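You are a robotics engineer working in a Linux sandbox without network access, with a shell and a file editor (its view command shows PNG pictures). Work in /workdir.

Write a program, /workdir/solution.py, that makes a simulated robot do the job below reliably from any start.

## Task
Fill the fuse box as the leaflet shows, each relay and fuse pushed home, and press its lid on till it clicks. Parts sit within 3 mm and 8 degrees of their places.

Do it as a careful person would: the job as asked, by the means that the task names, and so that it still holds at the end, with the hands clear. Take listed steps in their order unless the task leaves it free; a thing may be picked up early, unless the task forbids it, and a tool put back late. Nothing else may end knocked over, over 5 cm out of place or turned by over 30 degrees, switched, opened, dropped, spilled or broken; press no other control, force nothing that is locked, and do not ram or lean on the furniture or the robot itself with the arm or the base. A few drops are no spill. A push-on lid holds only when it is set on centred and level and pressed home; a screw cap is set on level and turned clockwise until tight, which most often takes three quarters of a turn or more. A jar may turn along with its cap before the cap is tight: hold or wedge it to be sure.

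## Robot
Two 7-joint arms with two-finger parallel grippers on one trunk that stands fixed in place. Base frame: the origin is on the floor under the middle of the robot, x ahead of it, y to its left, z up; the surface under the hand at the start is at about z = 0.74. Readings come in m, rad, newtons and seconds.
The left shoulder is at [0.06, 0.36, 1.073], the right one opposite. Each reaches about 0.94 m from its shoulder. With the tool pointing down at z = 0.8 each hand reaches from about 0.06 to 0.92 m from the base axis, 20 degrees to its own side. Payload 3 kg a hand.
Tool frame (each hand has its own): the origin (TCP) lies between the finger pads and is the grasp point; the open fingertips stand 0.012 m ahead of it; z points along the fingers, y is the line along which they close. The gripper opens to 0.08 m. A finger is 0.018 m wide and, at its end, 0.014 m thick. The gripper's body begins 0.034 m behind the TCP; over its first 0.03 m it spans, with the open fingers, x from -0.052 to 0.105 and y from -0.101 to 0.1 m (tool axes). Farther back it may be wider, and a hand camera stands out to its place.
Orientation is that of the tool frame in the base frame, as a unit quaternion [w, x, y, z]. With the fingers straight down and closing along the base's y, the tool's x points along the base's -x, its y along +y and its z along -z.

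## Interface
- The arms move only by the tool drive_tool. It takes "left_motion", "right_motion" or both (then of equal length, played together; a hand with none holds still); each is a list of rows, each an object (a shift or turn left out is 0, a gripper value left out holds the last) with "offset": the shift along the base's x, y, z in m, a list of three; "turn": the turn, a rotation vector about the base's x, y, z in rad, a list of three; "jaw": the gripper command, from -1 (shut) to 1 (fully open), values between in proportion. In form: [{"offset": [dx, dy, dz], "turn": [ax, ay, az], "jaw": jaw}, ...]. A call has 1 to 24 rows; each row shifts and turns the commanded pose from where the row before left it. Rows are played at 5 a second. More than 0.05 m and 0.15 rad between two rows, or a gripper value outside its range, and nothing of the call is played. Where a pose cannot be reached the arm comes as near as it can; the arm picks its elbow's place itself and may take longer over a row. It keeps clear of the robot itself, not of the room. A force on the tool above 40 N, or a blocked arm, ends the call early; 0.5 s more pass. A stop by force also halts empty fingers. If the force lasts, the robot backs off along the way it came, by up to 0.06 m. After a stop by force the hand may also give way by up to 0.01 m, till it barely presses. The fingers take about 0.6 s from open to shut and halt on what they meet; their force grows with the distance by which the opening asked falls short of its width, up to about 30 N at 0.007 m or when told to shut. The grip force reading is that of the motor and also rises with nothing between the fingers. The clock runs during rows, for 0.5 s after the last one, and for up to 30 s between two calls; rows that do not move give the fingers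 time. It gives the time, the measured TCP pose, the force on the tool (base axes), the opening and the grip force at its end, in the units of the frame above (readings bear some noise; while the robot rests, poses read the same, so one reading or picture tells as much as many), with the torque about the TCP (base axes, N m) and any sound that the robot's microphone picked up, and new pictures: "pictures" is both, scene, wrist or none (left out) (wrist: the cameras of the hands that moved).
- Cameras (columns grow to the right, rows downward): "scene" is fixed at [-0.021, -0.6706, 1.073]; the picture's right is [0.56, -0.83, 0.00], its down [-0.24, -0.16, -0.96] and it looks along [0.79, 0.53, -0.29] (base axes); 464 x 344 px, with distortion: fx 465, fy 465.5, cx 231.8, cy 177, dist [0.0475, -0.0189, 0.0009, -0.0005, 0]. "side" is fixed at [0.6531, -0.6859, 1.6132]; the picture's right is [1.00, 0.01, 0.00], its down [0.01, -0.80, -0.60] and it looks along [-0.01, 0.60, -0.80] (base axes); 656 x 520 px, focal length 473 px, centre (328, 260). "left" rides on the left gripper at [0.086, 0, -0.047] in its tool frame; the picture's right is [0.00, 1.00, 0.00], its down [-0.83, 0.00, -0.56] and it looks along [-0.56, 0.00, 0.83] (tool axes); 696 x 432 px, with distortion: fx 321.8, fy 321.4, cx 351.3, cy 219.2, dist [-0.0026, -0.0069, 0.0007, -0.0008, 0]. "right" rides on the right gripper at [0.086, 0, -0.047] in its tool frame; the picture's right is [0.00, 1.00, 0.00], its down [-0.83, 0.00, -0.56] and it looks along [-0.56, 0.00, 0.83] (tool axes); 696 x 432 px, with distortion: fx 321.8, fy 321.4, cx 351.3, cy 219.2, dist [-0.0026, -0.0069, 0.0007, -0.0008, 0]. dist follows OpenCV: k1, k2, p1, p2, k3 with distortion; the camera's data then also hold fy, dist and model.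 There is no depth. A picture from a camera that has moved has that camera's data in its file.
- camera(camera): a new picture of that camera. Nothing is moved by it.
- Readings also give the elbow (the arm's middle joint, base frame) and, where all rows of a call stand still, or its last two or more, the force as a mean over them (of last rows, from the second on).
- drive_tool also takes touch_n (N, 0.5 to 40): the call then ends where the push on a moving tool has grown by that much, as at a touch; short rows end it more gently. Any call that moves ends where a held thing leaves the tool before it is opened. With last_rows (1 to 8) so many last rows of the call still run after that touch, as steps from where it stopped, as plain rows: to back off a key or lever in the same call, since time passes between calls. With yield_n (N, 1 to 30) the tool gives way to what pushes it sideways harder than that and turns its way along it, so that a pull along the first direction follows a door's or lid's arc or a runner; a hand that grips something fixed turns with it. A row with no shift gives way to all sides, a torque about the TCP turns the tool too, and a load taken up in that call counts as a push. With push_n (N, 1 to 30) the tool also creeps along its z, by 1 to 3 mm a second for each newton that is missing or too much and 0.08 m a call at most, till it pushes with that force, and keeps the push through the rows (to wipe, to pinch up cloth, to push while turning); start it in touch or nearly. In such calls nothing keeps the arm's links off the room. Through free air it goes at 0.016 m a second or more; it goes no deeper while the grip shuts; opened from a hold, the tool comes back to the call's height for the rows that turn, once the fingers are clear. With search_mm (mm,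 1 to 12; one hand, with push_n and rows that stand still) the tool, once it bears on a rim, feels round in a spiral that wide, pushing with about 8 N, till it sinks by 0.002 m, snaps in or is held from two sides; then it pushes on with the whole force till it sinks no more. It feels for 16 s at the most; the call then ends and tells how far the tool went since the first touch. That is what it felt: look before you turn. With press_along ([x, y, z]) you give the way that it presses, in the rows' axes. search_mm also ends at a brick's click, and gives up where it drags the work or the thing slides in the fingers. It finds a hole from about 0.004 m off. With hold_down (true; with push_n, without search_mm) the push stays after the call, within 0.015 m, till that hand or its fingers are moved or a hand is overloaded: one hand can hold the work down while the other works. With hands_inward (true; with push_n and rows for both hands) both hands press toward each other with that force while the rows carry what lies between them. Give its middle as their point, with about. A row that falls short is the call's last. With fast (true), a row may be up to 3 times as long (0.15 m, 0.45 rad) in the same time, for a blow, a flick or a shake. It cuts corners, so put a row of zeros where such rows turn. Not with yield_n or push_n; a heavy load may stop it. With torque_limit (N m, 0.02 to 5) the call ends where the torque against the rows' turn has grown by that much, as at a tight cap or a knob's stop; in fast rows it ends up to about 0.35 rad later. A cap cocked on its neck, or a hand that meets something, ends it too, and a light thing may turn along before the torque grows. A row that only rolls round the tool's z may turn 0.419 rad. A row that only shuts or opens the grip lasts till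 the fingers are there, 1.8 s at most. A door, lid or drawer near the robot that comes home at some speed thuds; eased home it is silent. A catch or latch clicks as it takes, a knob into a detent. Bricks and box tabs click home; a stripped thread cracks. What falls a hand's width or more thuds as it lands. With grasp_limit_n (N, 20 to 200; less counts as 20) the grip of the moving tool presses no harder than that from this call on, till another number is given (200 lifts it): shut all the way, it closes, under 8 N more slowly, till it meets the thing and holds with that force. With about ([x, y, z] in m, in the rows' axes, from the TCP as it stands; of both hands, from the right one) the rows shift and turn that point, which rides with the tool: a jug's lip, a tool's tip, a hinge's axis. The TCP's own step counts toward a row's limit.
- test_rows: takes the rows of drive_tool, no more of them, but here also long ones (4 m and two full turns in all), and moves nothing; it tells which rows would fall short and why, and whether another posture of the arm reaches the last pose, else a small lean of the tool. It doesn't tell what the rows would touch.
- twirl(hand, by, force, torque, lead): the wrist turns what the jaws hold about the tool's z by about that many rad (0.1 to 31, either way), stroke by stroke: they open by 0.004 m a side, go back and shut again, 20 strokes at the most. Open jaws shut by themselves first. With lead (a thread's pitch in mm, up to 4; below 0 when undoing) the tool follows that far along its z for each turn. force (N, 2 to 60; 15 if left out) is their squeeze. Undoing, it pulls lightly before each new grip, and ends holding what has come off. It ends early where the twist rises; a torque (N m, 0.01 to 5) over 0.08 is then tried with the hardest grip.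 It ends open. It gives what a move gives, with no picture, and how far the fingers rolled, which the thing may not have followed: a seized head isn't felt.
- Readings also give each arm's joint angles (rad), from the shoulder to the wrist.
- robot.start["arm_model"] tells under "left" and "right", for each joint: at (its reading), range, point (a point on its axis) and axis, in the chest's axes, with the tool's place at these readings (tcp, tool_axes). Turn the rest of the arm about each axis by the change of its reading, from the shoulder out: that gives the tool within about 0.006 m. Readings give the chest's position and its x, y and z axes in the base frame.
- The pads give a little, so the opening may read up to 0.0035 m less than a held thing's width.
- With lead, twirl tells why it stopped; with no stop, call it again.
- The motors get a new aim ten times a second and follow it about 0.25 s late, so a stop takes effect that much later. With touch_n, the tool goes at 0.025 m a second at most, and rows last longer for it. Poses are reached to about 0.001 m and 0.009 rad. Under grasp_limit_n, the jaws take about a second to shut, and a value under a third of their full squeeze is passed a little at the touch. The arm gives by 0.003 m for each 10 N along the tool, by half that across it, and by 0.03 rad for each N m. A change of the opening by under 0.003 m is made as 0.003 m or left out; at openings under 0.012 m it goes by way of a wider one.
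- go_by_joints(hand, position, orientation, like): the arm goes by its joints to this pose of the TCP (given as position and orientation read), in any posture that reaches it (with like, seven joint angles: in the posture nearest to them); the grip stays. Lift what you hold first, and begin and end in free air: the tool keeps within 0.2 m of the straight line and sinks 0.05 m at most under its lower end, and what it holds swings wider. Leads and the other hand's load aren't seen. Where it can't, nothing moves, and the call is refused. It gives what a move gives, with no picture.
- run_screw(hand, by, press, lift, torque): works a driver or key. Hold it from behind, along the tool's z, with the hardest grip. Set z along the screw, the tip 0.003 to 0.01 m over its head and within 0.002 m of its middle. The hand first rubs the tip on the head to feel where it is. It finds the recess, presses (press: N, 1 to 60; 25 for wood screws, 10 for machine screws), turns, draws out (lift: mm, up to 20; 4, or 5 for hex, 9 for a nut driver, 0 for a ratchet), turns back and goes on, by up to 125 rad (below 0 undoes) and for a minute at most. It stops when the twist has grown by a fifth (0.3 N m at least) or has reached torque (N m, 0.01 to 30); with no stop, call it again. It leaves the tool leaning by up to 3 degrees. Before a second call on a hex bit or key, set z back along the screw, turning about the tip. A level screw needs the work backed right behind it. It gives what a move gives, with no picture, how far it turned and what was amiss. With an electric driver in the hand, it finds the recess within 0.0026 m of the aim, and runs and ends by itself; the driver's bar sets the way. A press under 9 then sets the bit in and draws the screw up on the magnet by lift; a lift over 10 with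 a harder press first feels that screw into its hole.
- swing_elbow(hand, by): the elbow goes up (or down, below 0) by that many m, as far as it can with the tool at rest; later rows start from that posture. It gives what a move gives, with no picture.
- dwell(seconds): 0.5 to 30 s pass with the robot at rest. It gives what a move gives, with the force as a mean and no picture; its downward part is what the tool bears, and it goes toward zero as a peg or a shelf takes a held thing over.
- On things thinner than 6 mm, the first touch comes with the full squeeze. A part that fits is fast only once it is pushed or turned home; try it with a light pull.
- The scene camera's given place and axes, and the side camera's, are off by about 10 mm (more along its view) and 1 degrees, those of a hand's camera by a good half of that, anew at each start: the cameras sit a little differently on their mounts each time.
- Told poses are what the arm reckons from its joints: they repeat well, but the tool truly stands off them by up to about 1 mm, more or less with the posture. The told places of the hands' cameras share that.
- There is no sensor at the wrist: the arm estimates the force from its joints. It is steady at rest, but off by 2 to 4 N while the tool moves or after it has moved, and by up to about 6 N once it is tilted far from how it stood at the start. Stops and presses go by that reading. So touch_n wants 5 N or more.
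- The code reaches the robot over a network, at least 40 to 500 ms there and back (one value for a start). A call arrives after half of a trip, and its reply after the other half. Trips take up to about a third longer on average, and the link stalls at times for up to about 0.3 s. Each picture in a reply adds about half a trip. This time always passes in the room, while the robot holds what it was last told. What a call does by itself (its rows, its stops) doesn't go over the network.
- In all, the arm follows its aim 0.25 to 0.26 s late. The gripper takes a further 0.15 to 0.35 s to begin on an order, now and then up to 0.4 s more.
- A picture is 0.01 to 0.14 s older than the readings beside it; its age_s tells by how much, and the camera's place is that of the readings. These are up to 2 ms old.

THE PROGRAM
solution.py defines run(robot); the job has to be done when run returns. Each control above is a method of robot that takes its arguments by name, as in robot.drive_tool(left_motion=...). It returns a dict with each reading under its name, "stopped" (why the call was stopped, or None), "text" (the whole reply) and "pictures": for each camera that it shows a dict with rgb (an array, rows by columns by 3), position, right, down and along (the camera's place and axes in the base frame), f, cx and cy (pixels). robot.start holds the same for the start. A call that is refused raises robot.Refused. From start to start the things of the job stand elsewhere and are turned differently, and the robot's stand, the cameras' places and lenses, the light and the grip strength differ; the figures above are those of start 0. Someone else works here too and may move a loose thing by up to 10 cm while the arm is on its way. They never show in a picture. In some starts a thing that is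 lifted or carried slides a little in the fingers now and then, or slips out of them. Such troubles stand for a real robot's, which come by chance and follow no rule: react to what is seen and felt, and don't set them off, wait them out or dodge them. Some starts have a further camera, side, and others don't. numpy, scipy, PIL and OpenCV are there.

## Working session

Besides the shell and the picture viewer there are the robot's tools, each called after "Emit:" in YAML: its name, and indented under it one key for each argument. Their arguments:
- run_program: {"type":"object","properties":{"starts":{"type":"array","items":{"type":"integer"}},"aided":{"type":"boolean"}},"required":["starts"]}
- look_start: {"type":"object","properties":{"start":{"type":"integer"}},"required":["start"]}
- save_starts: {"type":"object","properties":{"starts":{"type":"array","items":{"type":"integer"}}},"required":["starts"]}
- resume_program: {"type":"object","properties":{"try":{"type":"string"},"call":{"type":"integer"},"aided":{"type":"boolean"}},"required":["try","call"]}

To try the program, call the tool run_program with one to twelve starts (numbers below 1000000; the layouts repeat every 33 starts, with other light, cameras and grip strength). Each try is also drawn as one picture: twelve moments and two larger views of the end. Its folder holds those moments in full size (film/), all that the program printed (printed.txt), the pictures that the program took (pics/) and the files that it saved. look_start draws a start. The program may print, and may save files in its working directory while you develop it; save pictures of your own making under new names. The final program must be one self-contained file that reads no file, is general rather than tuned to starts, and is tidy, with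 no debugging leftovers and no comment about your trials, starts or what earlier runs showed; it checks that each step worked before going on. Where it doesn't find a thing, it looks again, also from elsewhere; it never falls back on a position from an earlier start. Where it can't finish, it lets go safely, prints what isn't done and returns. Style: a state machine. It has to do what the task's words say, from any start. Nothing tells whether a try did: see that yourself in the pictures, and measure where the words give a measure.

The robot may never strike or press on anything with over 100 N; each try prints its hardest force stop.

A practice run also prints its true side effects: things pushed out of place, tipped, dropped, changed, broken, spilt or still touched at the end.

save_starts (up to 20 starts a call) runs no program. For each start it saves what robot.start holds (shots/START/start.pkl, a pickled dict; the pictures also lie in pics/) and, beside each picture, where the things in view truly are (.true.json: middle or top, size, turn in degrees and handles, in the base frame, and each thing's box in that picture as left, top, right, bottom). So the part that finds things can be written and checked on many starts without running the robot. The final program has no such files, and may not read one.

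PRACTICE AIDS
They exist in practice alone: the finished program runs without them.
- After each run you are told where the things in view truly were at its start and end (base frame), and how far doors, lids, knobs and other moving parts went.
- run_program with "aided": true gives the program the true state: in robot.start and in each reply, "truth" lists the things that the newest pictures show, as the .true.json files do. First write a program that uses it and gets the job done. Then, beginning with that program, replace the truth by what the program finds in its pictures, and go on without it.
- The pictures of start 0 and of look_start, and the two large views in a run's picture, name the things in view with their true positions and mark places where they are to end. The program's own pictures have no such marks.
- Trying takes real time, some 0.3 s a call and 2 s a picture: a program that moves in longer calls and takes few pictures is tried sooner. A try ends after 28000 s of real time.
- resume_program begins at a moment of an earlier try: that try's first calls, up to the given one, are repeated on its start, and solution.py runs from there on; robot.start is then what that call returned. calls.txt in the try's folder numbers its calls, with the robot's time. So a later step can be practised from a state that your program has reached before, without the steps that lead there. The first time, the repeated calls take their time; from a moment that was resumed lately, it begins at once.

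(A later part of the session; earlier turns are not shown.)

```bash
cd /workdir && cat src/h_job.py
```

```text
# ------------------------------------------------------- the state machine

class State(Enum):
    FIND_BOX = auto()
    CALIBRATE = auto()
    SURVEY = auto()
    CHOOSE = auto()
    SEARCH = auto()
    MAKE_ROOM = auto()
    APPROACH = auto()
    DRAG = auto()
    PICK = auto()
    PUT_DOWN = auto()
    HAND_OVER = auto()
    INSERT = auto()
    PRESS_PART = auto()
    FIND_LID = auto()
    TAKE_LID = auto()
    SET_LID = auto()
    PRESS_LID = auto()
    RECOVER = auto()
    LEAVE = auto()
    DONE = auto()


HOVER = 0.06
EMPTY = 5 * MM          # fingers that shut to less than this hold nothing
PLAIN_GRASP = 8         # the cost up to which a grasp is preferred to dragging the part clear
PARKED = {hand: Pose((0.37, 0.6 * SIDE[hand], 0.98), pointing_down(-SIDE[hand] * 20 * DEG)) for hand in HANDS}
WHOLE_BENCH = (-0.35, 0.44), (-0.6, 0.6)
NEAR_STANDS = [(-0.22, 0.33, 0.3, 0, 0), (-0.02, 0.36, 0.28, -90, -25), (-0.02, 0.1, 0.28, -90, -25),
               (-0.24, 0.13, 0.26, 0, -20)]
FAR_STANDS = [(0.05, 0.3, 0.25, 0, 0), (0.1, 0.45, 0.25, -45, 0)]


class Job:
    """Each state is a method of the same name that does one step, checks it and names the next state."""

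    def __init__(self, robot):
        self.arms, self.scene = Arms(robot), None
        self.views, self.tries, self.given_up = [], Counter(), set()
        self.socket = self.part = self.grasp = None     # the work in hand; no part means the lid
        self.holder = self.held = None                  # which hand holds it, and its pose in that hand
        self.lost_at = self.lid_left_at = None
        self.surveyed = self.lid_on = False

    def run(self):
        state = State.FIND_BOX
        while state is not State.DONE:
            log('==', state.name, self.arms.reading['clock'], self.socket)  #dev
            checkpoint(self, state)  #dev
            try:
                state = getattr(self, state.name.lower())()
            except (Interrupted, self.arms.robot.Refused, ValueError):
                if sys.exc_info()[0] is not Interrupted: say(traceback.format_exc())  #dev
                say('INT', state.name, NCALL[0], str(sys.exc_info()[1]).split('): ')[-1][:30])  #dev
                state = State.DONE if state is State.LEAVE and not self.again("leave", 2) else State.RECOVER
        self.report()

    def again(self, what, limit):
        """Counts a try at something and tells whether it is still within the limit."""
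        self.tries[what] += 1
        return self.tries[what] <= limit

    def report(self):
        missing = [str(socket) for socket in SOCKETS if not self.scene or socket not in self.scene.seated]
        undone = [f"the {name} is not in" for name in missing] + ["the lid is not on"] * (not self.lid_on)
        print("Not done: " + "; ".join(undone) if undone else "All parts are pushed home and the lid is on.")

    # Moving about

    def load(self, hand):
        if hand != self.holder:
            return NO_BLOCKS
        return (self.part.kind.bulk if self.part else LID.blocks).at(self.held)

    def travel(self, hand, goal, opening=None):
        other = OTHER[hand]
        obstacles = (self.scene.obstacles(self.part if self.holder else None)
                     + hand_blocks(self.arms.aim(other), self.arms.opening(other), self.load(other)))
        widest = max(self.arms.opening(hand), opening or 0)
        route = plan_route(hand, self.arms.aim(hand), goal, widest, self.load(hand), obstacles, self.scene.deck)
        self.arms.go(hand, *route, opening=opening)
        if self.holder and self.arms.opening(self.holder) < EMPTY:
            raise Interrupted("the hand is empty")

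    def park(self, hand):
        if np.linalg.norm(self.arms.aim(hand).p - PARKED[hand].p) > 0.02:
            self.travel(hand, PARKED[hand])
        if abs(self.arms.joints(hand)[2]) > 0.8:
            self.arms.unwind(hand, PARKED[hand])

    def send(self, hand, goal, opening=None):
        """Takes a hand somewhere once the other one is out of the way. An upper arm
        that has wound itself round is first unwound at its own parking place."""
        self.park(OTHER[hand])
        if not -1.3 < self.arms.joints(hand)[2] < (2.0 if hand == self.holder else 1.4):
            say('WOUND', NCALL[0])  #dev
            self.park(hand)
        self.travel(hand, goal, opening)

    def descend(self, grasp, beyond=0.0):
        """Lowers a hand gently onto a grasp. Tells how far above it the hand has ended."""
        hand = grasp.hand
        self.send(hand, grasp.pose.moved(EZ * (HOVER - 15 * MM)), grasp.opening)
        self.arms.settle(hand, grasp.pose.moved(EZ * 27 * MM))
        self.arms.feel(hand, EZ * (grasp.pose.p[2] - beyond - self.arms.pose(hand).p[2]), 6)
        log('descend', (self.arms.pose(hand).p - grasp.pose.p) / MM, self.arms.reading['stopped'])  #dev
        return self.arms.pose(hand).p[2] - grasp.pose.p[2]

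    def let_go(self, opening):
        hand, self.holder = self.holder, None
        self.arms.set_opening(hand, opening)
        self.arms.rise(hand, HOVER)

    def press(self, hand, spot):
        """Presses on a spot with the shut fingertips. Tells whether that clicked, and how high the spot then is."""
        pose = Pose(spot + EZ * TIP, inserting_axes(hand, self.scene.deck))
        self.descend(Grasp(hand, pose, 0, 0, False, 0), 4 * MM)
        clicked = self.arms.push_down(hand, 25 * MM)
        height = self.arms.pose(hand).p[2] - pose.p[2]
        self.arms.rise(hand, HOVER)
        say('PRESS', clicked, round(height / MM, 1))  #dev
        return clicked, height

    # Looking about

    def look_from(self, hand, pose, opening=None):
        self.arms.go(hand, pulled_in(hand, pose), opening=opening)
        self.views.append(self.arms.look(hand))
        return self.views[-1]

    def look_over(self, hand, stands):
        """Pictures from above, each with the camera at (x, y, z) from the deck and the tool at (yaw, pitch)."""
        for x, y, z, yaw, pitch in stands:
            axes = pointing_down(yaw * SIDE[hand] * DEG, pitch * DEG)
            self.look_from(hand, Pose(self.scene.deck.p + vec(x, y * SIDE[hand], z) - axes @ TOLD_MOUNT.p, axes))

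    def look_round(self, target, distance):
        """Pictures of a place from three sides."""
        hand = min(HANDS, key=lambda h: np.linalg.norm(target - SHOULDER[h]))
        self.views, obstacles = [], self.scene.obstacles()
        for yaw, pitch in ((0, -15), (-70, -10), (45, -5)):
            pose = pulled_in(hand, aimed_at(target, pointing_down(SIDE[hand] * yaw * DEG, pitch * DEG), distance))
            pose.p[0] = max(pose.p[0], 0.36)
            while clearance(pose, obstacles, FULL_OPENING) < 0.02:
                pose = pose.moved(vec(-0.01, 0, 0.005))
            self.send(hand, pose, FULL_OPENING)
            self.views.append(self.arms.look(hand))

    def look_everywhere(self):
        self.views = []
        for hand in HANDS:
            self.send(hand, PARKED[hand], FULL_OPENING)
            self.look_over(hand, NEAR_STANDS + FAR_STANDS + [(-0.15, 0.05, 0.25, -30, -5), (-0.28, 0.2, 0.28, 0, -30)])

    def find_box(self):
        if not self.again("box", 3):
            return State.LEAVE
        pitch, yaw = ((12, 25), (0, 35), (20, 10))[self.tries["box"] - 1]
        self.arms.follow({hand: [Pose((0.42, 0.2 * SIDE[hand], 1.06), pointing_down(-SIDE[hand] * yaw * DEG, pitch * DEG))]
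                          for hand in HANDS})
        self.views = [self.arms.look(hand) for hand in HANDS]
        score, _, deck = max((rough_box(view, (0.63, 0, 0.79), (0.15, 0.25)) for view in self.views), key=lambda m: m[0])
        self.scene = Scene(deck)
        log('box', score, deck.p)  #dev
        return State.CALIBRATE if score > 0.12 else State.FIND_BOX

    def calibrate(self):
        """Each hand looks over its half of the bench, and at the box from five sides."""
        rough, solved = self.scene.deck, {}
        self.arms.follow({hand: [PARKED[hand]] for hand in HANDS})
        for hand in HANDS:
            side, sightings = SIDE[hand], []
            self.look_over(hand, NEAR_STANDS)
            for yaw, pitch, roll, opening in ((0, 5, 0, 0.08), (40, -15, 0, 0.05), (-45, -10, -20, 0.05),
                                              (-90, 10, 0, 0.08), (-90, -20, 0, 0.08)):
                axes = pointing_down(yaw * side * DEG, pitch * DEG) @ rot(EX * roll * side * DEG)
                view = self.look_from(hand, aimed_at(rough.p, axes, 0.21), opening)
                _, guess, deck = rough_box(view, rough.p, (0.04, 0.04))
                camera = camera_over_deck(view, guess)
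                if camera:
                    sightings.append((view, camera))
            self.arms.go(hand, self.arms.aim(hand).moved(EZ * 0.05), PARKED[hand])
            if len(sightings) < 3:
                return State.FIND_BOX
            solved[hand] = solve_mount(sightings, deck)
        decks = [deck for _, _, deck in solved.values()]
        self.scene = Scene(flat_pose(*np.mean([deck.p for deck in decks], 0), np.mean([deck.yaw for deck in decks])))
        for hand, (told_mount, mount, deck) in solved.items():
            self.arms.mounting[hand] = told_mount, mount, self.scene.deck.p - deck.p
            self.arms.bias[hand] = self.scene.deck.p - deck.p
        for view in self.views:
            view.place(*self.arms.mounting[view.hand])
        log('deck', self.scene.deck.p, self.scene.deck.yaw, self.arms.bias)  #dev
        return State.SURVEY

    def survey(self):
        scene = self.scene
        self.look_over("right", FAR_STANDS)
        scene.leaflet = find_leaflet(self.views, scene.bench, scene.screen())
        if not scene.leaflet and self.again("leaflet", 1):
            self.look_everywhere()
            return State.SURVEY
        scene.lid = find_lid(self.views, scene.bench, scene.screen(lid=False))
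        self.note_parts(*WHOLE_BENCH)
        self.surveyed = True
        log('parts', len(scene.loose), scene.leaflet is not None, scene.lid is not None, sum(p.awkward for p in scene.loose))  #dev
        return State.CHOOSE

    def note_parts(self, xs, ys):
        """Adds the lacking parts that the newest pictures show to the scene."""
        scene = self.scene
        found = find_parts(self.views, scene.bench, scene.screen(), xs, ys, self.open_sockets(), scene.loose)
        scene.loose += found
        for part in found:
            part.awkward = not plan_pick(part, HANDS, scene.obstacles(part) + scene.in_time_seated(part.kind), PLAIN_GRASP)
        return found

    def search(self):
        """Looks for lacking parts: round the place where one was last seen, or else everywhere."""
        if self.lost_at is None:
            self.look_everywhere()
            found = self.note_parts(*WHOLE_BENCH)
        else:
            self.look_round(self.lost_at, 0.28)
            x, y, _ = self.scene.bench.into(self.lost_at)
            found = self.note_parts((max(x - 0.22, WHOLE_BENCH[0][0]), x + 0.22), (y - 0.22, y + 0.22))
        for part in found:
            part.just_found = True
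        say('FOUND', self.lost_at is None, [(p.colour, p.kind.name[:3], round(p.score, 2), (p.middle / MM).round().astype(int).tolist(), p.pose.R[2].round(1).tolist()) for p in found])  #dev
        for view in self.views: keep('search', self, found[0].pose if found else None, view)  #dev
        self.lost_at = None
        return State.CHOOSE

    # The parts

    def open_sockets(self):
        return [socket for socket in SOCKETS if socket not in self.scene.seated and socket not in self.given_up]

    def givers(self, part):
        return givers_for(next(socket for socket in self.open_sockets() if part.suits(socket)), self.scene.deck)

    def plan(self, parts):
        """The part that is easiest to get at, and how: by a plain grasp, by a drag, or by any grasp."""
        scene = self.scene

        def pick(part, dearest):
            fumbled = self.tries["pick", part] >= 2 and dearest == PLAIN_GRASP
            return None if fumbled else plan_pick(part, self.givers(part), scene.obstacles(part), dearest)

        for planner in (lambda part: pick(part, PLAIN_GRASP),
                        lambda part: plan_part_drag(part, scene.obstacles(part), scene.floor),
                        lambda part: pick(part, math.inf)):
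            options = [(part, grasp) for part in parts if (grasp := planner(part))]
            if options:
                return min(options, key=lambda option: option[1].cost + 10 * (not option[1].direct))
        return parts[0], None

    def choose(self):
        """Takes up the leaflet's next socket; but first the parts that a fuller box would shut in."""
        sockets = self.open_sockets()
        if not sockets:
            self.part = None
            return State.LEAVE if self.given_up else State.FIND_LID
        self.socket = sockets[0]
        wanted = [part for part in self.scene.loose if any(part.suits(socket) for socket in sockets)]
        parts = [part for part in wanted if part.awkward]
        if not (parts and self.again("clearing", 40)):
            parts = [part for part in wanted if part.suits(self.socket)]
            if not (self.again(self.socket, 14) and (parts or self.again(("search", self.socket), 2))):
                self.given_up.add(self.socket)
                return State.CHOOSE
        if not parts:
            return State.SEARCH
        self.part, self.grasp = self.plan(parts)
        return State.APPROACH if self.grasp else State.MAKE_ROOM

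    def make_room(self):
        """No hand gets at the part, so what lies next to it is moved away."""
        scene, middle = self.scene, self.part.middle
        say('ROOM', self.part.colour, self.part.kind.name)  #dev

        def lid_distance(lid):
            return LID.blocks.at(lid).distances(middle).min()

        if scene.lid and 0.015 < lid_distance(scene.lid) < 0.1 and self.again(("lid from", self.part), 1):
            self.grasp = plan_lid_drag(scene, lambda lid: lid_distance(lid) > lid_distance(scene.lid) + 0.06)
            if self.grasp:
                self.part = None
                return State.DRAG
        neighbours = [part for part in scene.loose if np.linalg.norm(part.middle - middle) < 0.09
                      and not part.awkward and part is not self.part]
        if neighbours and self.again(("room for", self.part), 3):
            min(neighbours, key=lambda part: np.linalg.norm(part.middle - middle)).awkward = True
        elif self.part.awkward:
            self.part.awkward = False
        else:
            return self.lose_part(middle)
        return State.CHOOSE

    def lose_part(self, place):
        if self.part in self.scene.loose:
            self.scene.loose.remove(self.part)
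        self.lost_at, self.holder = vec(*place[:2], self.scene.floor + 0.01), None
        return State.SEARCH

    def approach(self):
        """Stands the hand over the part and makes sure of it with a close look."""
        scene, part = self.scene, self.part
< truncated lines 313-317 >
...         keep('near', self, (seen or part).pose)  #dev
            if seen is None and not part.just_found:
                say('UNSEEN', NCALL[0])  #dev
                return self.lose_part(part.middle)
            if seen is None:
                break
            log('seen %.2f' % seen.score, (seen.middle - part.middle) / MM, rotvec_of(seen.pose.R @ part.pose.R.T) / DEG, seen.middle)  #dev
            part.pose, part.views = seen.pose, seen.views
            self.grasp = self.plan([part])[1]
            if self.grasp is None:
                return State.CHOOSE
            if self.grasp.hand == planned.hand and np.linalg.norm(self.grasp.pose.p - planned.pose.p) < 15 * MM:
                break
        part.just_found = False
        return State.DRAG if self.grasp.end else State.PICK

    def drag(self):
        """Presses a fingertip on the part, or on the lid, and draws it over the mat."""
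        arms, grasp, hand = self.arms, self.grasp, self.grasp.hand
        touching = -4 * MM < self.descend(grasp, 7 * MM) < 5 * MM
        start = arms.pose(hand)
        if touching:
            goal = arms.aim(hand).moved(1.1 * (grasp.end.p - grasp.pose.p))
            arms.follow({hand: [Pose(goal.p, grasp.end.R)]}, step=3 * MM, push_n=6, press_along=[0, 0, -1])
        spot = start.of(EZ * TIP)
        shift = (arms.pose(hand).of(EZ * TIP) - spot) * (0.9, 0.9, 0)
        motion = flat_pose(*spot + shift, 0.9 * Pose(R=arms.pose(hand).R @ start.R.T).yaw) @ Pose(-spot)
        say('DRAG', self.part and self.part.kind.name[:3], touching, ((grasp.end.p - grasp.pose.p) / MM).round()[:2], (shift / MM).round()[:2], round(grasp.cost))  #dev
        arms.rise(hand, HOVER)
        if not self.part:
            self.scene.lid = motion @ self.scene.lid
            return State.FIND_LID
        self.part.pose, self.part.views = motion @ self.part.pose, []
        self.tries["pick", self.part] = 0
        return self.lose_part(self.part.middle)

    def pick(self):
        arms, grasp, part, hand = self.arms, self.grasp, self.part, self.grasp.hand
        log('grasp', hand, grasp.direct, '%.1f' % grasp.cost, grasp.width, grasp.opening, np.array(lean_and_yaw(hand, grasp.pose)[0]) / DEG)  #dev
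        if self.descend(grasp) > 3.5 * MM:
            say('BLOCKED', NCALL[0])  #dev
            arms.rise(hand, HOVER)
            self.tries["pick", part] += 1
            part.views = []
            return State.CHOOSE
        self.held = between_pads(part.kind, arms.pose(hand).inv() @ part.pose)
        self.holder = hand
        arms.set_opening(hand, 0)
        if part.middle[2] > self.scene.deck.p[2] and not arms.pull_free(hand):
            self.let_go(grasp.opening)
            return State.PRESS_PART
        arms.go(hand, arms.aim(hand).moved(EZ * 10 * MM), arms.aim(hand).moved(EZ * HOVER), step=0.02)
        if arms.opening(hand) < EMPTY:
            say('EMPTY', NCALL[0])  #dev
            return self.lose_part(part.middle)
        ready = grasp.direct and abs(arms.opening(hand) - grasp.width) < 3 * MM
        return State.HAND_OVER if ready and part.suits(self.socket) else State.PUT_DOWN

    def put_down(self):
        """Lays the held part on the free mat in front of the box."""
        arms, hand, part, scene = self.arms, self.holder, self.part, self.scene
        opening = min(arms.opening(hand) + 10 * MM, FULL_OPENING)
        pose = plan_put_down(hand, arms.aim(hand), part, self.held, opening, self.givers(part), scene)
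        self.send(hand, pose.moved(EZ * HOVER))
        arms.go(hand, pose.moved(EZ * 15 * MM))
        arms.feel(hand, EZ * (pose.p[2] - arms.pose(hand).p[2]), 6)
        log('put', pose.p, (arms.pose(hand).p - pose.p) / MM, arms.reading['stopped'])  #dev
        part.pose = laid_on(scene.floor, part.kind, arms.pose(hand) @ self.held)
        part.views, part.awkward = [], False
        self.let_go(opening)
        return State.CHOOSE

    def check_hold(self, *spreads):
        """Measures how the part sits between the fingers, and tells whether it showed. One picture says
        little about the distance, so the first, narrow spread wins unless a wider one fits far better."""
        view = self.arms.look(self.holder)
        keep('held', self, self.held)  #dev
        fits = [fit_held(self.part, self.held, view, spread) for spread in spreads]
        held, score = fits[-1] if fits[-1][1] > fits[0][1] + 0.12 else fits[0]
        log('held %.2f' % score, (held.p - self.held.p) / MM, rotvec_of(held.R @ self.held.R.T) / DEG, self.arms.opening(self.holder))  #dev
        if held is not fits[0][0]: say('SLID', NCALL[0])  #dev
        if score > 0.4:
            self.held = between_pads(self.part.kind, held)
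        return score > 0.28

    def hand_over(self):
        """The other hand takes the part by its head, which turns it upright."""
        arms, giver, part, deck = self.arms, self.holder, self.part, self.scene.deck
        taker, kind = OTHER[giver], part.kind
        self.send(giver, Pose(deck.p * (1, 0, 1) + vec(-0.19, 0, 0.06), pointing_down(-SIDE[giver] * 90 * DEG)))
        plan = self.check_hold((2, 0.3, 0.7, 0, 1, 0), (3, 0.5, 4, 0, 10, 0)) and plan_handover(giver, kind, self.held, deck)
        if not plan:
            say('NOHAND', NCALL[0])  #dev
            return State.PUT_DOWN
        offer, take, taken = plan
        opening, stand_off = kind.size[0] + 8 * MM, Pose((-0.05, 0, -0.06))
        arms.go(giver, offer)
        self.travel(taker, take @ stand_off, opening)
        view = arms.look(taker)
        expected = arms.pose(giver) @ offer.inv() @ take @ taken
        offered = fit_offered(part, expected, view, arms.pose(giver), arms.opening(giver))
        log('offered', expected.into(offered.p) / MM, rotvec_of(expected.R.T @ offered.R) / DEG)  #dev
        keep('offer', self, view.tool.inv() @ offered)  #dev
        take = offered @ taken.inv()
        arms.settle(taker, take @ Pose(-EZ * 18 * MM))
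        touched = arms.feel(taker, take.p - arms.pose(taker).p, 8)
        taken = between_pads(kind, arms.pose(taker).inv() @ offered)
        log('take', take.into(arms.pose(taker).p) / MM, touched)  #dev
        if touched or abs(arms.set_opening(taker, 0) - kind.size[0]) > 2 * MM:
            say('NOTAKE', NCALL[0], touched, arms.opening(taker))  #dev
            arms.set_opening(taker, opening)
            arms.go(taker, take @ Pose(-EZ * 0.06))
            return State.PUT_DOWN
        arms.set_opening(giver, arms.opening(giver) + 12 * MM)
        self.holder, self.held = taker, taken
        arms.go(taker, take @ Pose(-EZ * 0.045))
        arms.go(giver, offer.moved(vec(0, 0.12 * SIDE[giver], 0.05)))
        return State.INSERT

    def insert(self):
        arms, hand, part, deck = self.arms, self.holder, self.part, self.scene.deck
        kind, axes, seat = part.kind, inserting_axes(hand, deck), deck @ self.socket.place
        self.send(hand, Pose(vec(deck.p[0] - 0.17, 0.03 * SIDE[hand], deck.p[2] + 0.06), axes))
        if not self.check_hold((0.4, 0.3, 2.5, 0, 0.5, 0)) or self.held.R[2, 2] > -math.cos(12 * DEG):
            say('BADHOLD', NCALL[0])  #dev
            return State.PUT_DOWN
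        home = max((pose @ self.held.inv() for pose in kind.equals(seat)), key=lambda pose: np.trace(pose.R.T @ axes))
        contacts, start = kind.contact_mm * MM, home.moved(EZ * (kind.contact_mm + 4) * MM)
        start = start.moved(dev_offset(self))  #dev
        self.travel(hand, home.moved(EZ * 0.055))
        arms.settle(hand, start, self.held.of(-EZ * contacts))
        t0, p0 = arms.reading['clock'], arms.pose(hand).p - home.p  #dev
        snapped = arms.feel_in(hand)
        proud = arms.pose(hand).p[2] - home.p[2]
        log('IN', self.socket, hand, snapped, p0 / MM, (arms.pose(hand).p - home.p) / MM, arms.force(hand), '%.1f' % (arms.reading['clock'] - t0))  #dev
        if not snapped and proud > contacts - 3 * MM and arms.pull_free(hand):
            say('MISS', NCALL[0], self.socket.colour, kind.name[:3], round(proud / MM, 1))  #dev
            arms.go(hand, home.moved(EZ * 0.055))
            return State.INSERT if self.again(("insert", part), 1) else State.PUT_DOWN
        snapped = snapped or arms.push_down(hand, 18 * MM)
        part.pose = seat
        self.let_go(kind.size[0] + 4 * MM)
        return self.seat_part() if snapped else State.PRESS_PART

    def seat_part(self):
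        self.scene.loose.remove(self.part)
        self.scene.seated[self.socket] = self.part
        return State.CHOOSE

    def press_part(self):
        """The part went into its socket but did not snap, so the fingertips press on its head."""
        hand = min(HANDS, key=lambda h: np.linalg.norm(self.arms.pose(h).p - self.part.middle))
        clicked, height = self.press(hand, self.part.pose.of(EZ * self.part.kind.size[2]))
        return self.seat_part() if clicked or abs(height) < 1.5 * MM else self.lose_part(self.part.middle)

    # The lid

    def find_lid(self):
        """Looks closely at the lid where it was, or else everywhere, and plans how to get it."""
        scene = self.scene
        if not self.again("lid", 14):
            return State.LEAVE
        last = self.lid_left_at or scene.lid
        if last:
            self.look_round(vec(*last.p[:2], scene.floor + LID_TOP), 0.3)
        else:
            self.look_everywhere()
        scene.lid = find_lid(self.views, scene.bench, scene.screen(lid=False), self.lid_left_at)
        for view in self.views: keep('lid', self, scene.lid, view)  #dev
        log('lid', scene.lid and (scene.lid.p, scene.lid.yaw / DEG))  #dev
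        self.lid_left_at = None
        if self.open_sockets():
            return State.CHOOSE
        if not scene.lid:
            return State.FIND_LID
        if scene.lid_on_seat() and self.again("press lid", 1):
            return State.PRESS_LID
        self.grasp = plan_lid_grasp(scene.lid, scene)
        if self.grasp:
            return State.TAKE_LID
        nearer = np.linalg.norm(scene.lid.p - SHOULDER["right"]) - 0.025
        self.grasp = (plan_lid_drag(scene, lambda lid: plan_lid_grasp(lid, scene))
                      or plan_lid_drag(scene, lambda lid: np.linalg.norm(lid.p - SHOULDER["right"]) < nearer))
        return State.DRAG if self.grasp else State.FIND_LID

    def take_lid(self):
        arms, scene, grasp, hand = self.arms, self.scene, self.grasp, self.grasp.hand
        on_box = scene.lid.p[2] > scene.floor + LID_SEAT / 2
        self.send(hand, grasp.pose.moved(EZ * HOVER), grasp.opening)
        moved = not (on_box or lid_still_at(scene.lid, arms.look(hand)))
        keep('lid', self, scene.lid)  #dev
        self.lid_left_at = scene.lid if on_box else None
        if moved and self.again("lid moved", 3) or self.descend(grasp) > 4 * MM:
            say('LIDMOVED', NCALL[0])  #dev
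            arms.go(hand, grasp.pose.moved(EZ * HOVER))
            return State.FIND_LID
        held = arms.pose(hand).inv() @ scene.lid
        self.holder, self.held = hand, held.moved(-EY * held.of(EZ * HANDLE_TOP)[1])
        if abs(arms.set_opening(hand, 0) - grasp.width) > 4 * MM:
            self.let_go(grasp.opening)
            return State.FIND_LID
        if on_box and not arms.pull_free(hand, LID_WEIGHT):
            self.let_go(grasp.opening)
            self.lid_on = scene.lid_on_seat()
            return State.LEAVE if self.lid_on else State.PRESS_LID
        grasp.end = grasp.end @ grasp.pose.inv() @ scene.lid @ self.held.inv()
        scene.lid, self.tries["press lid"] = None, 0
        arms.go(hand, arms.aim(hand).moved(EZ * 10 * MM), grasp.pose.moved(EZ * 0.09), step=0.02)
        return State.SET_LID

    def set_lid(self):
        """Lowers the lid level over the parts, and pushes it down by its handle."""
        arms, hand, home = self.arms, self.holder, self.grasp.end
        self.send(hand, home.moved(EZ * HOVER))
        arms.look(hand)  #dev
        keep('lid', self, arms.pose(hand) @ self.held)  #dev
        arms.feel(hand, -EZ * (HOVER - 24 * MM), 8)
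        if arms.pose(hand).p[2] < home.p[2] + 28 * MM:
            arms.settle(hand, home.moved(EZ * 20 * MM), self.held.p)
            arms.feel(hand, -EZ * 20 * MM, 8)
            self.lid_on = arms.pose(hand).p[2] < home.p[2] + 7 * MM and arms.push_down(hand, 25 * MM)
        say('LID', self.lid_on, ((arms.pose(hand).p - home.p) / MM).round(1))  #dev
        self.scene.lid = self.lid_left_at = arms.pose(hand) @ self.held
        self.let_go(self.grasp.opening)
        return State.LEAVE if self.lid_on else State.FIND_LID

    def press_lid(self):
        """The lid sits on the box but has not clicked, so the fingertips press on its handle."""
        spot = self.scene.lid.of(EZ * HANDLE_TOP)
        self.lid_on = self.press(min(HANDS, key=lambda h: np.linalg.norm(spot - SHOULDER[h])), spot)[0]
        self.lid_left_at = self.scene.lid
        return State.LEAVE if self.lid_on else State.FIND_LID

    # When a move was cut short, and at the end

    def recover(self):
        """Notes what has slipped out of the fingers, gets both hands into free air and takes the work up again."""
        arms, hand = self.arms, self.holder
        if not self.again("recover", 30):
            return State.LEAVE
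        arms.ordered = {h: arms.told(h) for h in HANDS}
        if hand and arms.opening(hand) < EMPTY:
            fallen = arms.pose(hand) @ self.held
            if self.part:
                self.lose_part(fallen.p)
            else:
                self.holder, self.lid_left_at = None, fallen
            arms.set_opening(hand, 15 * MM)
        elif hand and not arms.pull_free(hand, 0 if self.part else LID_WEIGHT):
            self.let_go(arms.opening(hand) + 5 * MM)
            return self.lose_part(arms.pose(hand).p) if self.part else State.FIND_LID
        for hand in HANDS:
            self.get_clear(hand)
        if not self.surveyed:
            return State.FIND_BOX
        if self.holder:
            return State.PUT_DOWN if self.part else State.SET_LID
        if self.lost_at is not None:
            return State.SEARCH
        return State.LEAVE if self.lid_on else State.CHOOSE

    def get_clear(self, hand):
        """Raises a hand a little; or much, to unwind it, if the shoulder has come to its stop."""
        pose, stuck = self.arms.pose(hand), abs(self.arms.joints(hand)[0]) > 2.8
        room = PARKED[hand].p[2] - pose.p[2]
        if room > 5 * MM:
            self.arms.follow({hand: [pulled_in(hand, pose.moved(EZ * (room if stuck else 0.03)))]})
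        if stuck:
            self.arms.unwind(hand, PARKED[hand])

    def leave(self):
        """Sets down what a hand may still hold, and takes both hands away."""
        if self.holder:
            self.arms.feel(self.holder, -EZ * 0.25, 6)
            self.let_go(self.arms.opening(self.holder) + 10 * MM)
        for hand in HANDS if self.scene else ():
            self.park(hand)
        return State.DONE


def run(robot):
    Job(robot).run()
```

```bash
cd /workdir && cat src/a_core.py src/b_model.py
```

```text
"""Fill the fuse box as the leaflet shows and press its lid on.

The parts lie on their sides. One hand picks a part up, the other takes it by
its head and pushes it into its socket. Everything is located with the two hand
cameras, which are first calibrated on the socket outlines printed on the box.
Lengths are in metres and angles in radians unless a name says otherwise.
"""
import itertools
import math
from collections import Counter
from dataclasses import dataclass, field, replace
from enum import Enum, auto
from functools import cached_property

import cv2
import numpy as np
from scipy import ndimage
from scipy.optimize import least_squares
from scipy.spatial.transform import Rotation

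MM = 1e-3
DEG = math.pi / 180
EX, EY, EZ = np.eye(3)
HANDS = ("left", "right")
SIDE = {"left": 1.0, "right": -1.0}
OTHER = {"left": "right", "right": "left"}


# ---------------------------------------------------------------- geometry

def vec(*values):
    return np.array(values, float)


def unit(v):
    return v / max(np.linalg.norm(v), 1e-12)


def wrap(angle, period=2 * math.pi):
    return (angle + period / 2) % period - period / 2


def rot(rotvec):
    return cv2.Rodrigues(np.asarray(rotvec, float))[0]


def rotvec_of(matrix):
    return Rotation.from_matrix(matrix).as_rotvec()


class Pose:
    """A rigid placement: position p and axes as the columns of R."""

    def __init__(self, p=(0, 0, 0), R=np.eye(3)):
        self.p, self.R = np.array(p, float), np.array(R, float)

    def __matmul__(self, other):
        return Pose(self.p + self.R @ other.p, self.R @ other.R)

    def inv(self):
        return Pose(-self.R.T @ self.p, self.R.T)

    def of(self, points):
        """Own coordinates to outer ones."""
        return np.asarray(points, float) @ self.R.T + self.p

    def into(self, points):
        """Outer coordinates to own ones."""
        return (np.asarray(points, float) - self.p) @ self.R

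    def moved(self, shift):
        return Pose(self.p + shift, self.R)

    def nudged(self, twist):
        """Shifted and turned along its own axes by six small numbers."""
        return self @ Pose(twist[:3], rot(twist[3:]))

    @property
    def yaw(self):
        return math.atan2(self.R[1, 0], self.R[0, 0])


def flat_pose(x, y, z, yaw):
    return Pose((x, y, z), rot(EZ * yaw))


def pointing_down(yaw=0.0, pitch=0.0):
    """Tool axes. At yaw 0 the camera looks away from the robot; pitch raises its view."""
    return rot(EZ * yaw) @ rot(-EY * pitch) @ np.diag([-1.0, 1.0, -1.0])


def mm_and_degrees(twist):
    return vec(*twist) * np.repeat([MM, DEG], 3)


def ramp(value, zero, one):
    return np.clip((value - zero) / (one - zero), 0, 1)


class Blocks:
    """A set of cuboids, each with its centre, axes and half sizes."""

    def __init__(self, centres, axes, halves):
        self.centres, self.axes, self.halves = centres, axes, halves

    @classmethod
    def from_mm(cls, *bounds):
        """Each is given as (x from, x to, y from, y to, z from, z to)."""
        ends = np.array(bounds, float).reshape(-1, 3, 2) * MM
        return cls(ends.mean(2), np.tile(np.eye(3), (len(ends), 1, 1)), np.abs(ends[..., 1] - ends[..., 0]) / 2)

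    @classmethod
    def join(cls, sets):
        sets = [cls.from_mm(), *sets]
        return cls(*(np.concatenate([getattr(s, name) for s in sets]) for name in ("centres", "axes", "halves")))

    def __add__(self, other):
        return Blocks.join([self, other])

    def __len__(self):
        return len(self.centres)

    def __getitem__(self, chosen):
        return Blocks(self.centres[chosen], self.axes[chosen], self.halves[chosen])

    def at(self, pose):
        return Blocks(pose.of(self.centres), pose.R @ self.axes, self.halves)

    def grown(self, margin):
        return Blocks(self.centres, self.axes, self.halves + margin)

    def corners(self):
        signs = np.array(list(itertools.product((-1, 1), repeat=3)))
        return (self.centres[:, None] + np.einsum("bij,bkj->bki", self.axes, signs * self.halves[:, None]))

    def distances(self, points):
        """From each point to each cuboid."""
        local = np.einsum("...bi,bij->...bj", np.asarray(points)[..., None, :] - self.centres, self.axes)
        return np.linalg.norm(np.maximum(np.abs(local) - self.halves, 0), axis=-1)

    def first_hit(self, eye, targets):
        """At what fraction of the way from the eye to each target a cuboid is met (inf: never)."""
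        nearest = np.full(len(targets), np.inf)
        for centre, axes, half in zip(self.centres, self.axes, self.halves):
            start, ways = ((eye - centre) @ axes)[:, None], axes.T @ (targets - eye).T + 1e-12
            one, two = (-half[:, None] - start) / ways, (half[:, None] - start) / ways
            enter, leave = np.minimum(one, two).max(0), np.maximum(one, two).min(0)
            nearest = np.where((enter < leave) & (enter > 0), np.minimum(nearest, enter), nearest)
        return nearest

    def gaps(self, other, beyond=0.03):
        """For each cuboid the gap to the nearest of the others; below zero where they overlap."""
        result = np.full(len(self), beyond)
        mine, theirs = np.nonzero(other.distances(self.centres) - np.linalg.norm(self.halves, axis=1)[:, None] < beyond)
        turn = np.einsum("nji,njk->nik", self.axes[mine], other.axes[theirs])
        shift = np.einsum("nji,nj->ni", self.axes[mine], other.centres[theirs] - self.centres[mine])
        own, foreign = np.broadcast_to(np.eye(3), turn.shape), turn.transpose(0, 2, 1)
        crossed = np.cross(own[:, :, None], foreign[:, None]).reshape(-1, 9, 3)
        ways = np.concatenate([own, foreign, crossed / np.maximum(np.linalg.norm(crossed, axis=2, keepdims=True), 0.01)], 1)
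        apart = (np.abs(ways @ shift[..., None]) - np.abs(ways) @ self.halves[mine][..., None]
                 - np.abs(ways @ turn) @ other.halves[theirs][..., None])[..., 0]
        np.minimum.at(result, mine, np.where(np.linalg.norm(ways, axis=2) > 0.99, apart, -1).max(1))
        return result


NO_BLOCKS = Blocks.join([])


# ----------------------------------------------------------------- cameras

MAT_COLOUR = vec(84, 128, 109)


class View:
    """One picture, with the poses of the camera and the tool that it was taken from."""

    def __init__(self, picture, hand, opening):
        self.hand, self.opening, self.rgb = hand, opening, picture["rgb"]
        self.focal = vec(picture["f"], picture.get("fy", picture["f"]))
        self.centre = vec(picture["cx"], picture["cy"])
        self.dist = np.array(picture.get("dist", np.zeros(5)), float)
        self.size = vec(self.rgb.shape[1], self.rgb.shape[0])
        axes = np.array([picture["right"], picture["down"], picture["along"]], float).T
        self.told = Pose(picture["position"], Rotation.from_matrix(axes).as_matrix())
        self.tool = self.pose = self.told

    def place(self, told_mount, mount, shift):
        self.tool = (self.told @ told_mount.inv()).moved(shift)
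        self.pose = self.tool @ mount
        return self

    @cached_property
    def grey(self):
        return cv2.cvtColor(self.rgb, cv2.COLOR_RGB2GRAY).astype(np.float32)

    @cached_property
    def colour(self):
        """The picture with its cast and exposure taken out by means of the bench's green mat."""
        pixels = self.rgb[::4, ::4].reshape(-1, 3).astype(float)
        red, green, blue = pixels.T
        mat = pixels[(green > red * 1.15) & (green > blue * 1.03) & (green > 50)]
        gain = MAT_COLOUR / np.median(mat, 0) if len(mat) > 500 else np.ones(3)
        return (self.rgb * gain).astype(np.float32)

    def project(self, points, pose=None):
        q = (pose or self.pose).into(points)
        depth = np.maximum(q[..., 2], 1e-3)
        x, y = np.clip(q[..., 0] / depth, -2, 2), np.clip(q[..., 1] / depth, -2, 2)
        k1, k2, p1, p2, k3 = self.dist
        r = np.minimum(x * x + y * y, 2.5)
        gain = 1 + r * (k1 + r * (k2 + r * k3))
        bent = np.stack([x * gain + 2 * p1 * x * y + p2 * (r + 2 * x * x),
                         y * gain + p1 * (r + 2 * y * y) + 2 * p2 * x * y], -1)
        return bent * self.focal + self.centre

    def rays(self, pixels):
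        pixels = np.asarray(pixels, float)
        matrix = np.array([[self.focal[0], 0, self.centre[0]], [0, self.focal[1], self.centre[1]], [0, 0, 1]])
        flat = cv2.undistortPoints(pixels.reshape(-1, 1, 2), matrix, self.dist).reshape(-1, 2)
        return (np.c_[flat, np.ones(len(flat))] @ self.pose.R.T).reshape(pixels.shape[:-1] + (3,))

    def inside(self, pixels, margin=2):
        return np.all((pixels >= margin) & (pixels <= self.size - 1 - margin), -1)

    def scale_at(self, point):
        """Pixels per metre at a point."""
        return self.focal[0] / max(self.pose.into(point)[2], 0.02)


def sample(image, pixels):
    """Bilinear samples of an image at an array of (column, row) pairs."""
    shape = pixels.shape[:-1]
    flat = pixels.reshape(-1, 2).astype(np.float32)
    count = len(flat)
    if count == 0:
        return np.zeros(shape + image.shape[2:], image.dtype)
    grid = np.resize(flat, (-(-count // 256), 256, 2))
    out = cv2.remap(image, grid, None, cv2.INTER_LINEAR, borderMode=cv2.BORDER_REPLICATE)
    return out.reshape((-1,) + image.shape[2:])[:count].reshape(shape + image.shape[2:])


def peak_offsets(response, steps):
    """Place and height of each row's highest value, between the samples."""
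    rows = np.arange(len(response))
    best = np.clip(response.argmax(1), 1, response.shape[1] - 2)
    before, at, after = (response[rows, best + k] for k in (-1, 0, 1))
    bend = np.minimum(before - 2 * at + after, -1e-6)
    shift = np.clip(0.5 * (before - after) / bend, -1, 1)
    return steps[best] + shift * (steps[1] - steps[0]), np.where((at >= before) & (at >= after), at, 0)


def image_normals(view, points, tangents, pose=None):
    pixels = view.project(points, pose)
    along = view.project(points + tangents * 0.2 * MM, pose) - pixels
    along /= np.maximum(np.linalg.norm(along, axis=-1, keepdims=True), 1e-9)
    return pixels, np.stack([-along[..., 1], along[..., 0]], -1)


# ------------------------------------------------- what the things look like

def shade(rgb):
    """Hue in degrees, saturation and brightness of balanced colours."""
    red, green, blue = rgb[..., 0], rgb[..., 1], rgb[..., 2]
    total = red + green + blue
    a, b = (red - green) / (total + 30), (red + green - 2 * blue) / (total + 30) / math.sqrt(3)
    return np.degrees(np.arctan2(b, a)), np.hypot(a, b), total / 3


# Hue, its tolerance, and the saturation and brightness from which on a colour counts.
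HUES = {"blue": (-105, 25, 0.11, 0), "brown": (50, 16, 0.12, 0), "pink": (2, 28, 0.045, 0),
        "green": (161, 13, 0.15, 0), "yellow": (86, 14, 0.16, 60), "red": (32, 11, 0.2, 0),
        "orange": (56, 11, 0.25, 55), "brass": (78, 24, 0.11, 0), "mat": (183, 20, 0.1, 0)}


def likeness(colour, shades):
    """How much, from 0 to 1, pixels look like a named colour."""
    hue, saturation, light = shades
    if colour == "pale":
        return ramp(light, 95, 135) * ramp(saturation, 0.095, 0.055)
    if colour == "dull":
        return ramp(light, 215, 180) * ramp(saturation, 0.095, 0.055)
    if colour == "tin":
        return ramp(light, 40, 70) * ramp(saturation, 0.1, 0.055)
    if colour == "dark":
        return ramp(light, 65, 40)
    if colour == "smoke":
        return ramp(saturation, 0.115, 0.08)
    middle, tolerance, least, lit = HUES[colour]
    like = ramp(np.abs(wrap(hue - middle, 360)), 1.5 * tolerance, 0.6 * tolerance)
    like = like * ramp(saturation, 0.7 * least, 1.3 * least) * ramp(light, 0.6 * lit - 1, 1.2 * lit)
    return like * ramp(light, 150, 115) * ramp(saturation, 0.5, 0.4) if colour == "brown" else like


class Shape:
    """Cuboids with points along their edges, for finding a thing in pictures."""

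    def __init__(self, blocks, spacing=4 * MM, bevel=0.25 * MM):
        self.blocks, rows = blocks, []
        for index, (centre, half) in enumerate(zip(blocks.centres, blocks.halves)):
            for along in range(3):
                count = int(np.clip(round(2 * half[along] / spacing), 0, 12))
                for one, two, k in itertools.product((-1, 1), (-1, 1), range(count)):
                    tangent, first, second = np.roll(np.eye(3), -along, 0) * vec(1, one, two)[:, None]
                    point = centre + (half - bevel) * (first + second + tangent * 0.9 * ((2 * k + 1) / count - 1))
                    rows.append((point, tangent, first, second, index, 2 * half[along] / count))
        self.points, self.tangents, self.first, self.second, self.owner, self.lengths = map(np.array, zip(*rows))


STANCES = {"x up": np.array([EZ, -EY, EX]).T, "y up": np.array([EY, EZ, EX]).T,
           "head up": np.eye(3), "head down": np.diag([1.0, -1.0, -1.0])}


def stance_of(pose):
    up = np.abs(pose.R[2]).argmax()
    return list(STANCES)[up + (up == 2 and pose.R[2, 2] < 0)]


@dataclass(frozen=True)
class Kind:
    """A kind of part. Its frame lies where housing and contacts meet, z points to
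    its head, and x runs from the front of the box to the back once it is seated."""
    name: str
    body: tuple        # size of the housing in mm
    contacts: tuple    # (x, y, size x, size y) of each blade or plug in mm
    contact_mm: float
    metal: str         # colour of the contacts; empty for a plug of the housing's colour
    outline: tuple     # size of the white outline round its socket in mm
    giver_mm: float    # place along z of the fingers that pick it up
    taker_mm: float    # place along z of the fingers that take it over
    stances: tuple     # the ways it mostly lies

    @cached_property
    def size(self):
        return vec(*self.body) * MM

    @cached_property
    def middle(self):
        return EZ * self.size[2] / 2

    @cached_property
    def shape(self):
        x, y, z = self.body
        return Shape(Blocks.from_mm((-x / 2, x / 2, -y / 2, y / 2, 0, z), *(
            (u - du / 2, u + du / 2, v - dv / 2, v + dv / 2, -self.contact_mm, 0) for u, v, du, dv in self.contacts)))

    @cached_property
    def bulk(self):
        """The housing, and one cuboid round all the contacts."""
        corners = self.shape.blocks[1:].corners().reshape(-1, 3) / MM
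        return self.shape.blocks[:1] + Blocks.from_mm(np.c_[corners.min(0), corners.max(0)].ravel())

    def resting(self, stance):
        """Its pose on a level surface, with the middle of the housing above the origin."""
        pose = Pose(R=STANCES[stance])
        pose = pose.moved(-pose.of(self.middle))
        return pose.moved(-EZ * pose.of(self.bulk.corners())[..., 2].min())

    def equals(self, pose):
        """The poses that look the same as a given one."""
        count = 4 if self.body[0] == self.body[1] else 2
        return [pose @ flat_pose(0, 0, 0, 2 * math.pi * k / count) for k in range(count)]

    def colours(self, colour):
        """What to look for on the housing and on each contact."""
        colour = colour if colour in HUES else "dull"
        return [colour] + [self.metal or colour] * len(self.contacts)


SQUARE = Kind("square relay", (28, 28, 25),
              ((8.6, 0, 1.4, 6.3), (-8.6, 0, 1.4, 6.3), (0, 8.6, 6.3, 1.4), (0, -8.6, 6.3, 1.4)),
              12, "brass", (30.1, 30.1), 3.0, 24.0, ("x up",))
NARROW = Kind("narrow relay", (23, 15.5, 25), ((7, 0, 1.4, 6.3), (0, 0, 1.4, 6.3), (-7, 0, 1.4, 6.3)),
              12, "brass", (25.1, 17.6), 0.5, 25.5, ("y up", "x up"))
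CARTRIDGE = Kind("cartridge fuse", (12, 14, 19), ((0, 0, 9.6, 11.6),), 8, "", (11.5, 13.5), -2.5, 21.5, ("x up", "y up"))
MAXI = Kind("maxi fuse", (9, 29, 21.5), ((0, 8, 1.2, 8), (0, -8, 1.2, 8)),
            12.5, "tin", (11.1, 31.1), 0.5, 21.5, ("x up",))
KINDS = (SQUARE, NARROW, CARTRIDGE, MAXI)


@dataclass(frozen=True)
class Socket:
    kind: Kind
    colour: str
    x_mm: float
    y_mm: float

    @property
    def place(self):
        return Pose((self.x_mm * MM, self.y_mm * MM, 0))

    def __str__(self):
        return f"{self.colour} {self.kind.name} (socket at {self.x_mm:g}, {self.y_mm:g} mm)"


# Steps 2 to 5 of the leaflet, each from left to right, in the frame of the box's deck.
LEAFLET_STEPS = (
    [Socket(SQUARE, c, 44, y) for c, y in zip(("black", "grey", "black", "grey"), (81, 27, -27, -81))],
    [Socket(NARROW, c, 0, y) for c, y in zip(("blue", "brown", "blue"), (95, 66, 37))],
    [Socket(CARTRIDGE, c, 0, y)
     for c, y in zip(("pink", "green", "yellow", "pink", "green"), (4, -21, -46, -71, -96))],
    [Socket(MAXI, c, -44, y)
     for c, y in zip(("red", "yellow", "green", "blue", "green", "orange"), (90, 54, 18, -18, -54, -90))],
)
SOCKETS = [socket for step in LEAFLET_STEPS for socket in step]
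DECK_HEIGHT = 50 * MM


def both_sides(*bounds):
    return Blocks.from_mm(*bounds, *((x0, x1, -y1, -y0, z0, z1) for x0, x1, y0, y1, z0, z1 in bounds))


# The bench, in a frame that lies on the mat under the middle of the box.
BOX = Blocks.from_mm((-73, 73, -118, 118, 6, 38), (-68, 68, -113, 113, 38, 50))
PLATES = Blocks.from_mm((-91, 91, -140, 140, 0, 7)) + both_sides((-52, 72, 163, 346, 0, 3.5))
HOLDERS = both_sides((-52, 72, 174, 335, 0, 19))
CORNERS = both_sides((46, 85, 118, 129, 0, 20), (-85, -46, 118, 129, 0, 20),
                     (73, 85, 90, 129, 0, 20), (-85, -73, 90, 129, 0, 20))
BOLTS = both_sides(*((x - 3, x + 3, y - 3, y + 3, 0, z) for x, y, z in
                     ((20, 131, 10), (-20, 131, 10), (60, 168, 7), (-41, 168, 7), (60, 341, 7), (-41, 341, 7))))
BINS = Blocks.from_mm((-32, 165, 486, 640, 0, 110), (-32, 440, -650, -490, 0, 110), (468, 560, -800, 800, 0, 90))
MAT = Blocks.from_mm((-350, 470, -680, 680, -40, 0))

# The leaflet from the middle of its lower edge, and the lid from the middle of its rim.
LEAFLET = (Blocks.from_mm((0, 20, -212, 212, 0, 310)).at(Pose(R=rot(EY * 21 * DEG)))
           + Blocks.from_mm((0, 190, -212, 212, 0, 4), (70, 120, -100, 100, 0, 150)))
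LID = Shape(Blocks.from_mm((-73, 73, -118, 118, 0, 43.5), (-5, 5, -35, 35, 43.5, 60.5)), 8 * MM)
HANDLE = Shape(LID.blocks[1:])
LID_TOP, HANDLE_TOP, LID_SEAT = 43.5 * MM, 60.5 * MM, 40.8 * MM
LID_WEIGHT = 3.0

# The camera as the data sheet places it in the tool frame.
TOLD_MOUNT = Pose((0.086, 0, -0.047), rot(-EY * 34.3 * DEG) @ rot(EZ * 90 * DEG))
TIP = 12 * MM
PALM = Blocks.from_mm((-18, 18, -102, 102, -60, -35), (-30, 30, -104, 104, -110, -60), (-53, -28, -17, 17, -90, -46),
                      (20, 80, -12, 12, -100, -55), (73, 113, -16, 16, -90, -43), (-50, 50, -50, 50, -270, -110))


def fingers(inner, outer=None):
    """The room that the fingers take at one opening, or on their way between two."""
    near, far = inner / MM / 2, (outer or inner) / MM / 2
    return both_sides((-9, 9, near, far + 14.5, 3, 12), (-9.5, 9.5, near, far + 17.5, -7, 3),
                      (-10.5, 10.5, near + 5, far + 23, -17, -7), (-10.5, 10.5, near, far + 27, -35, -17))
```

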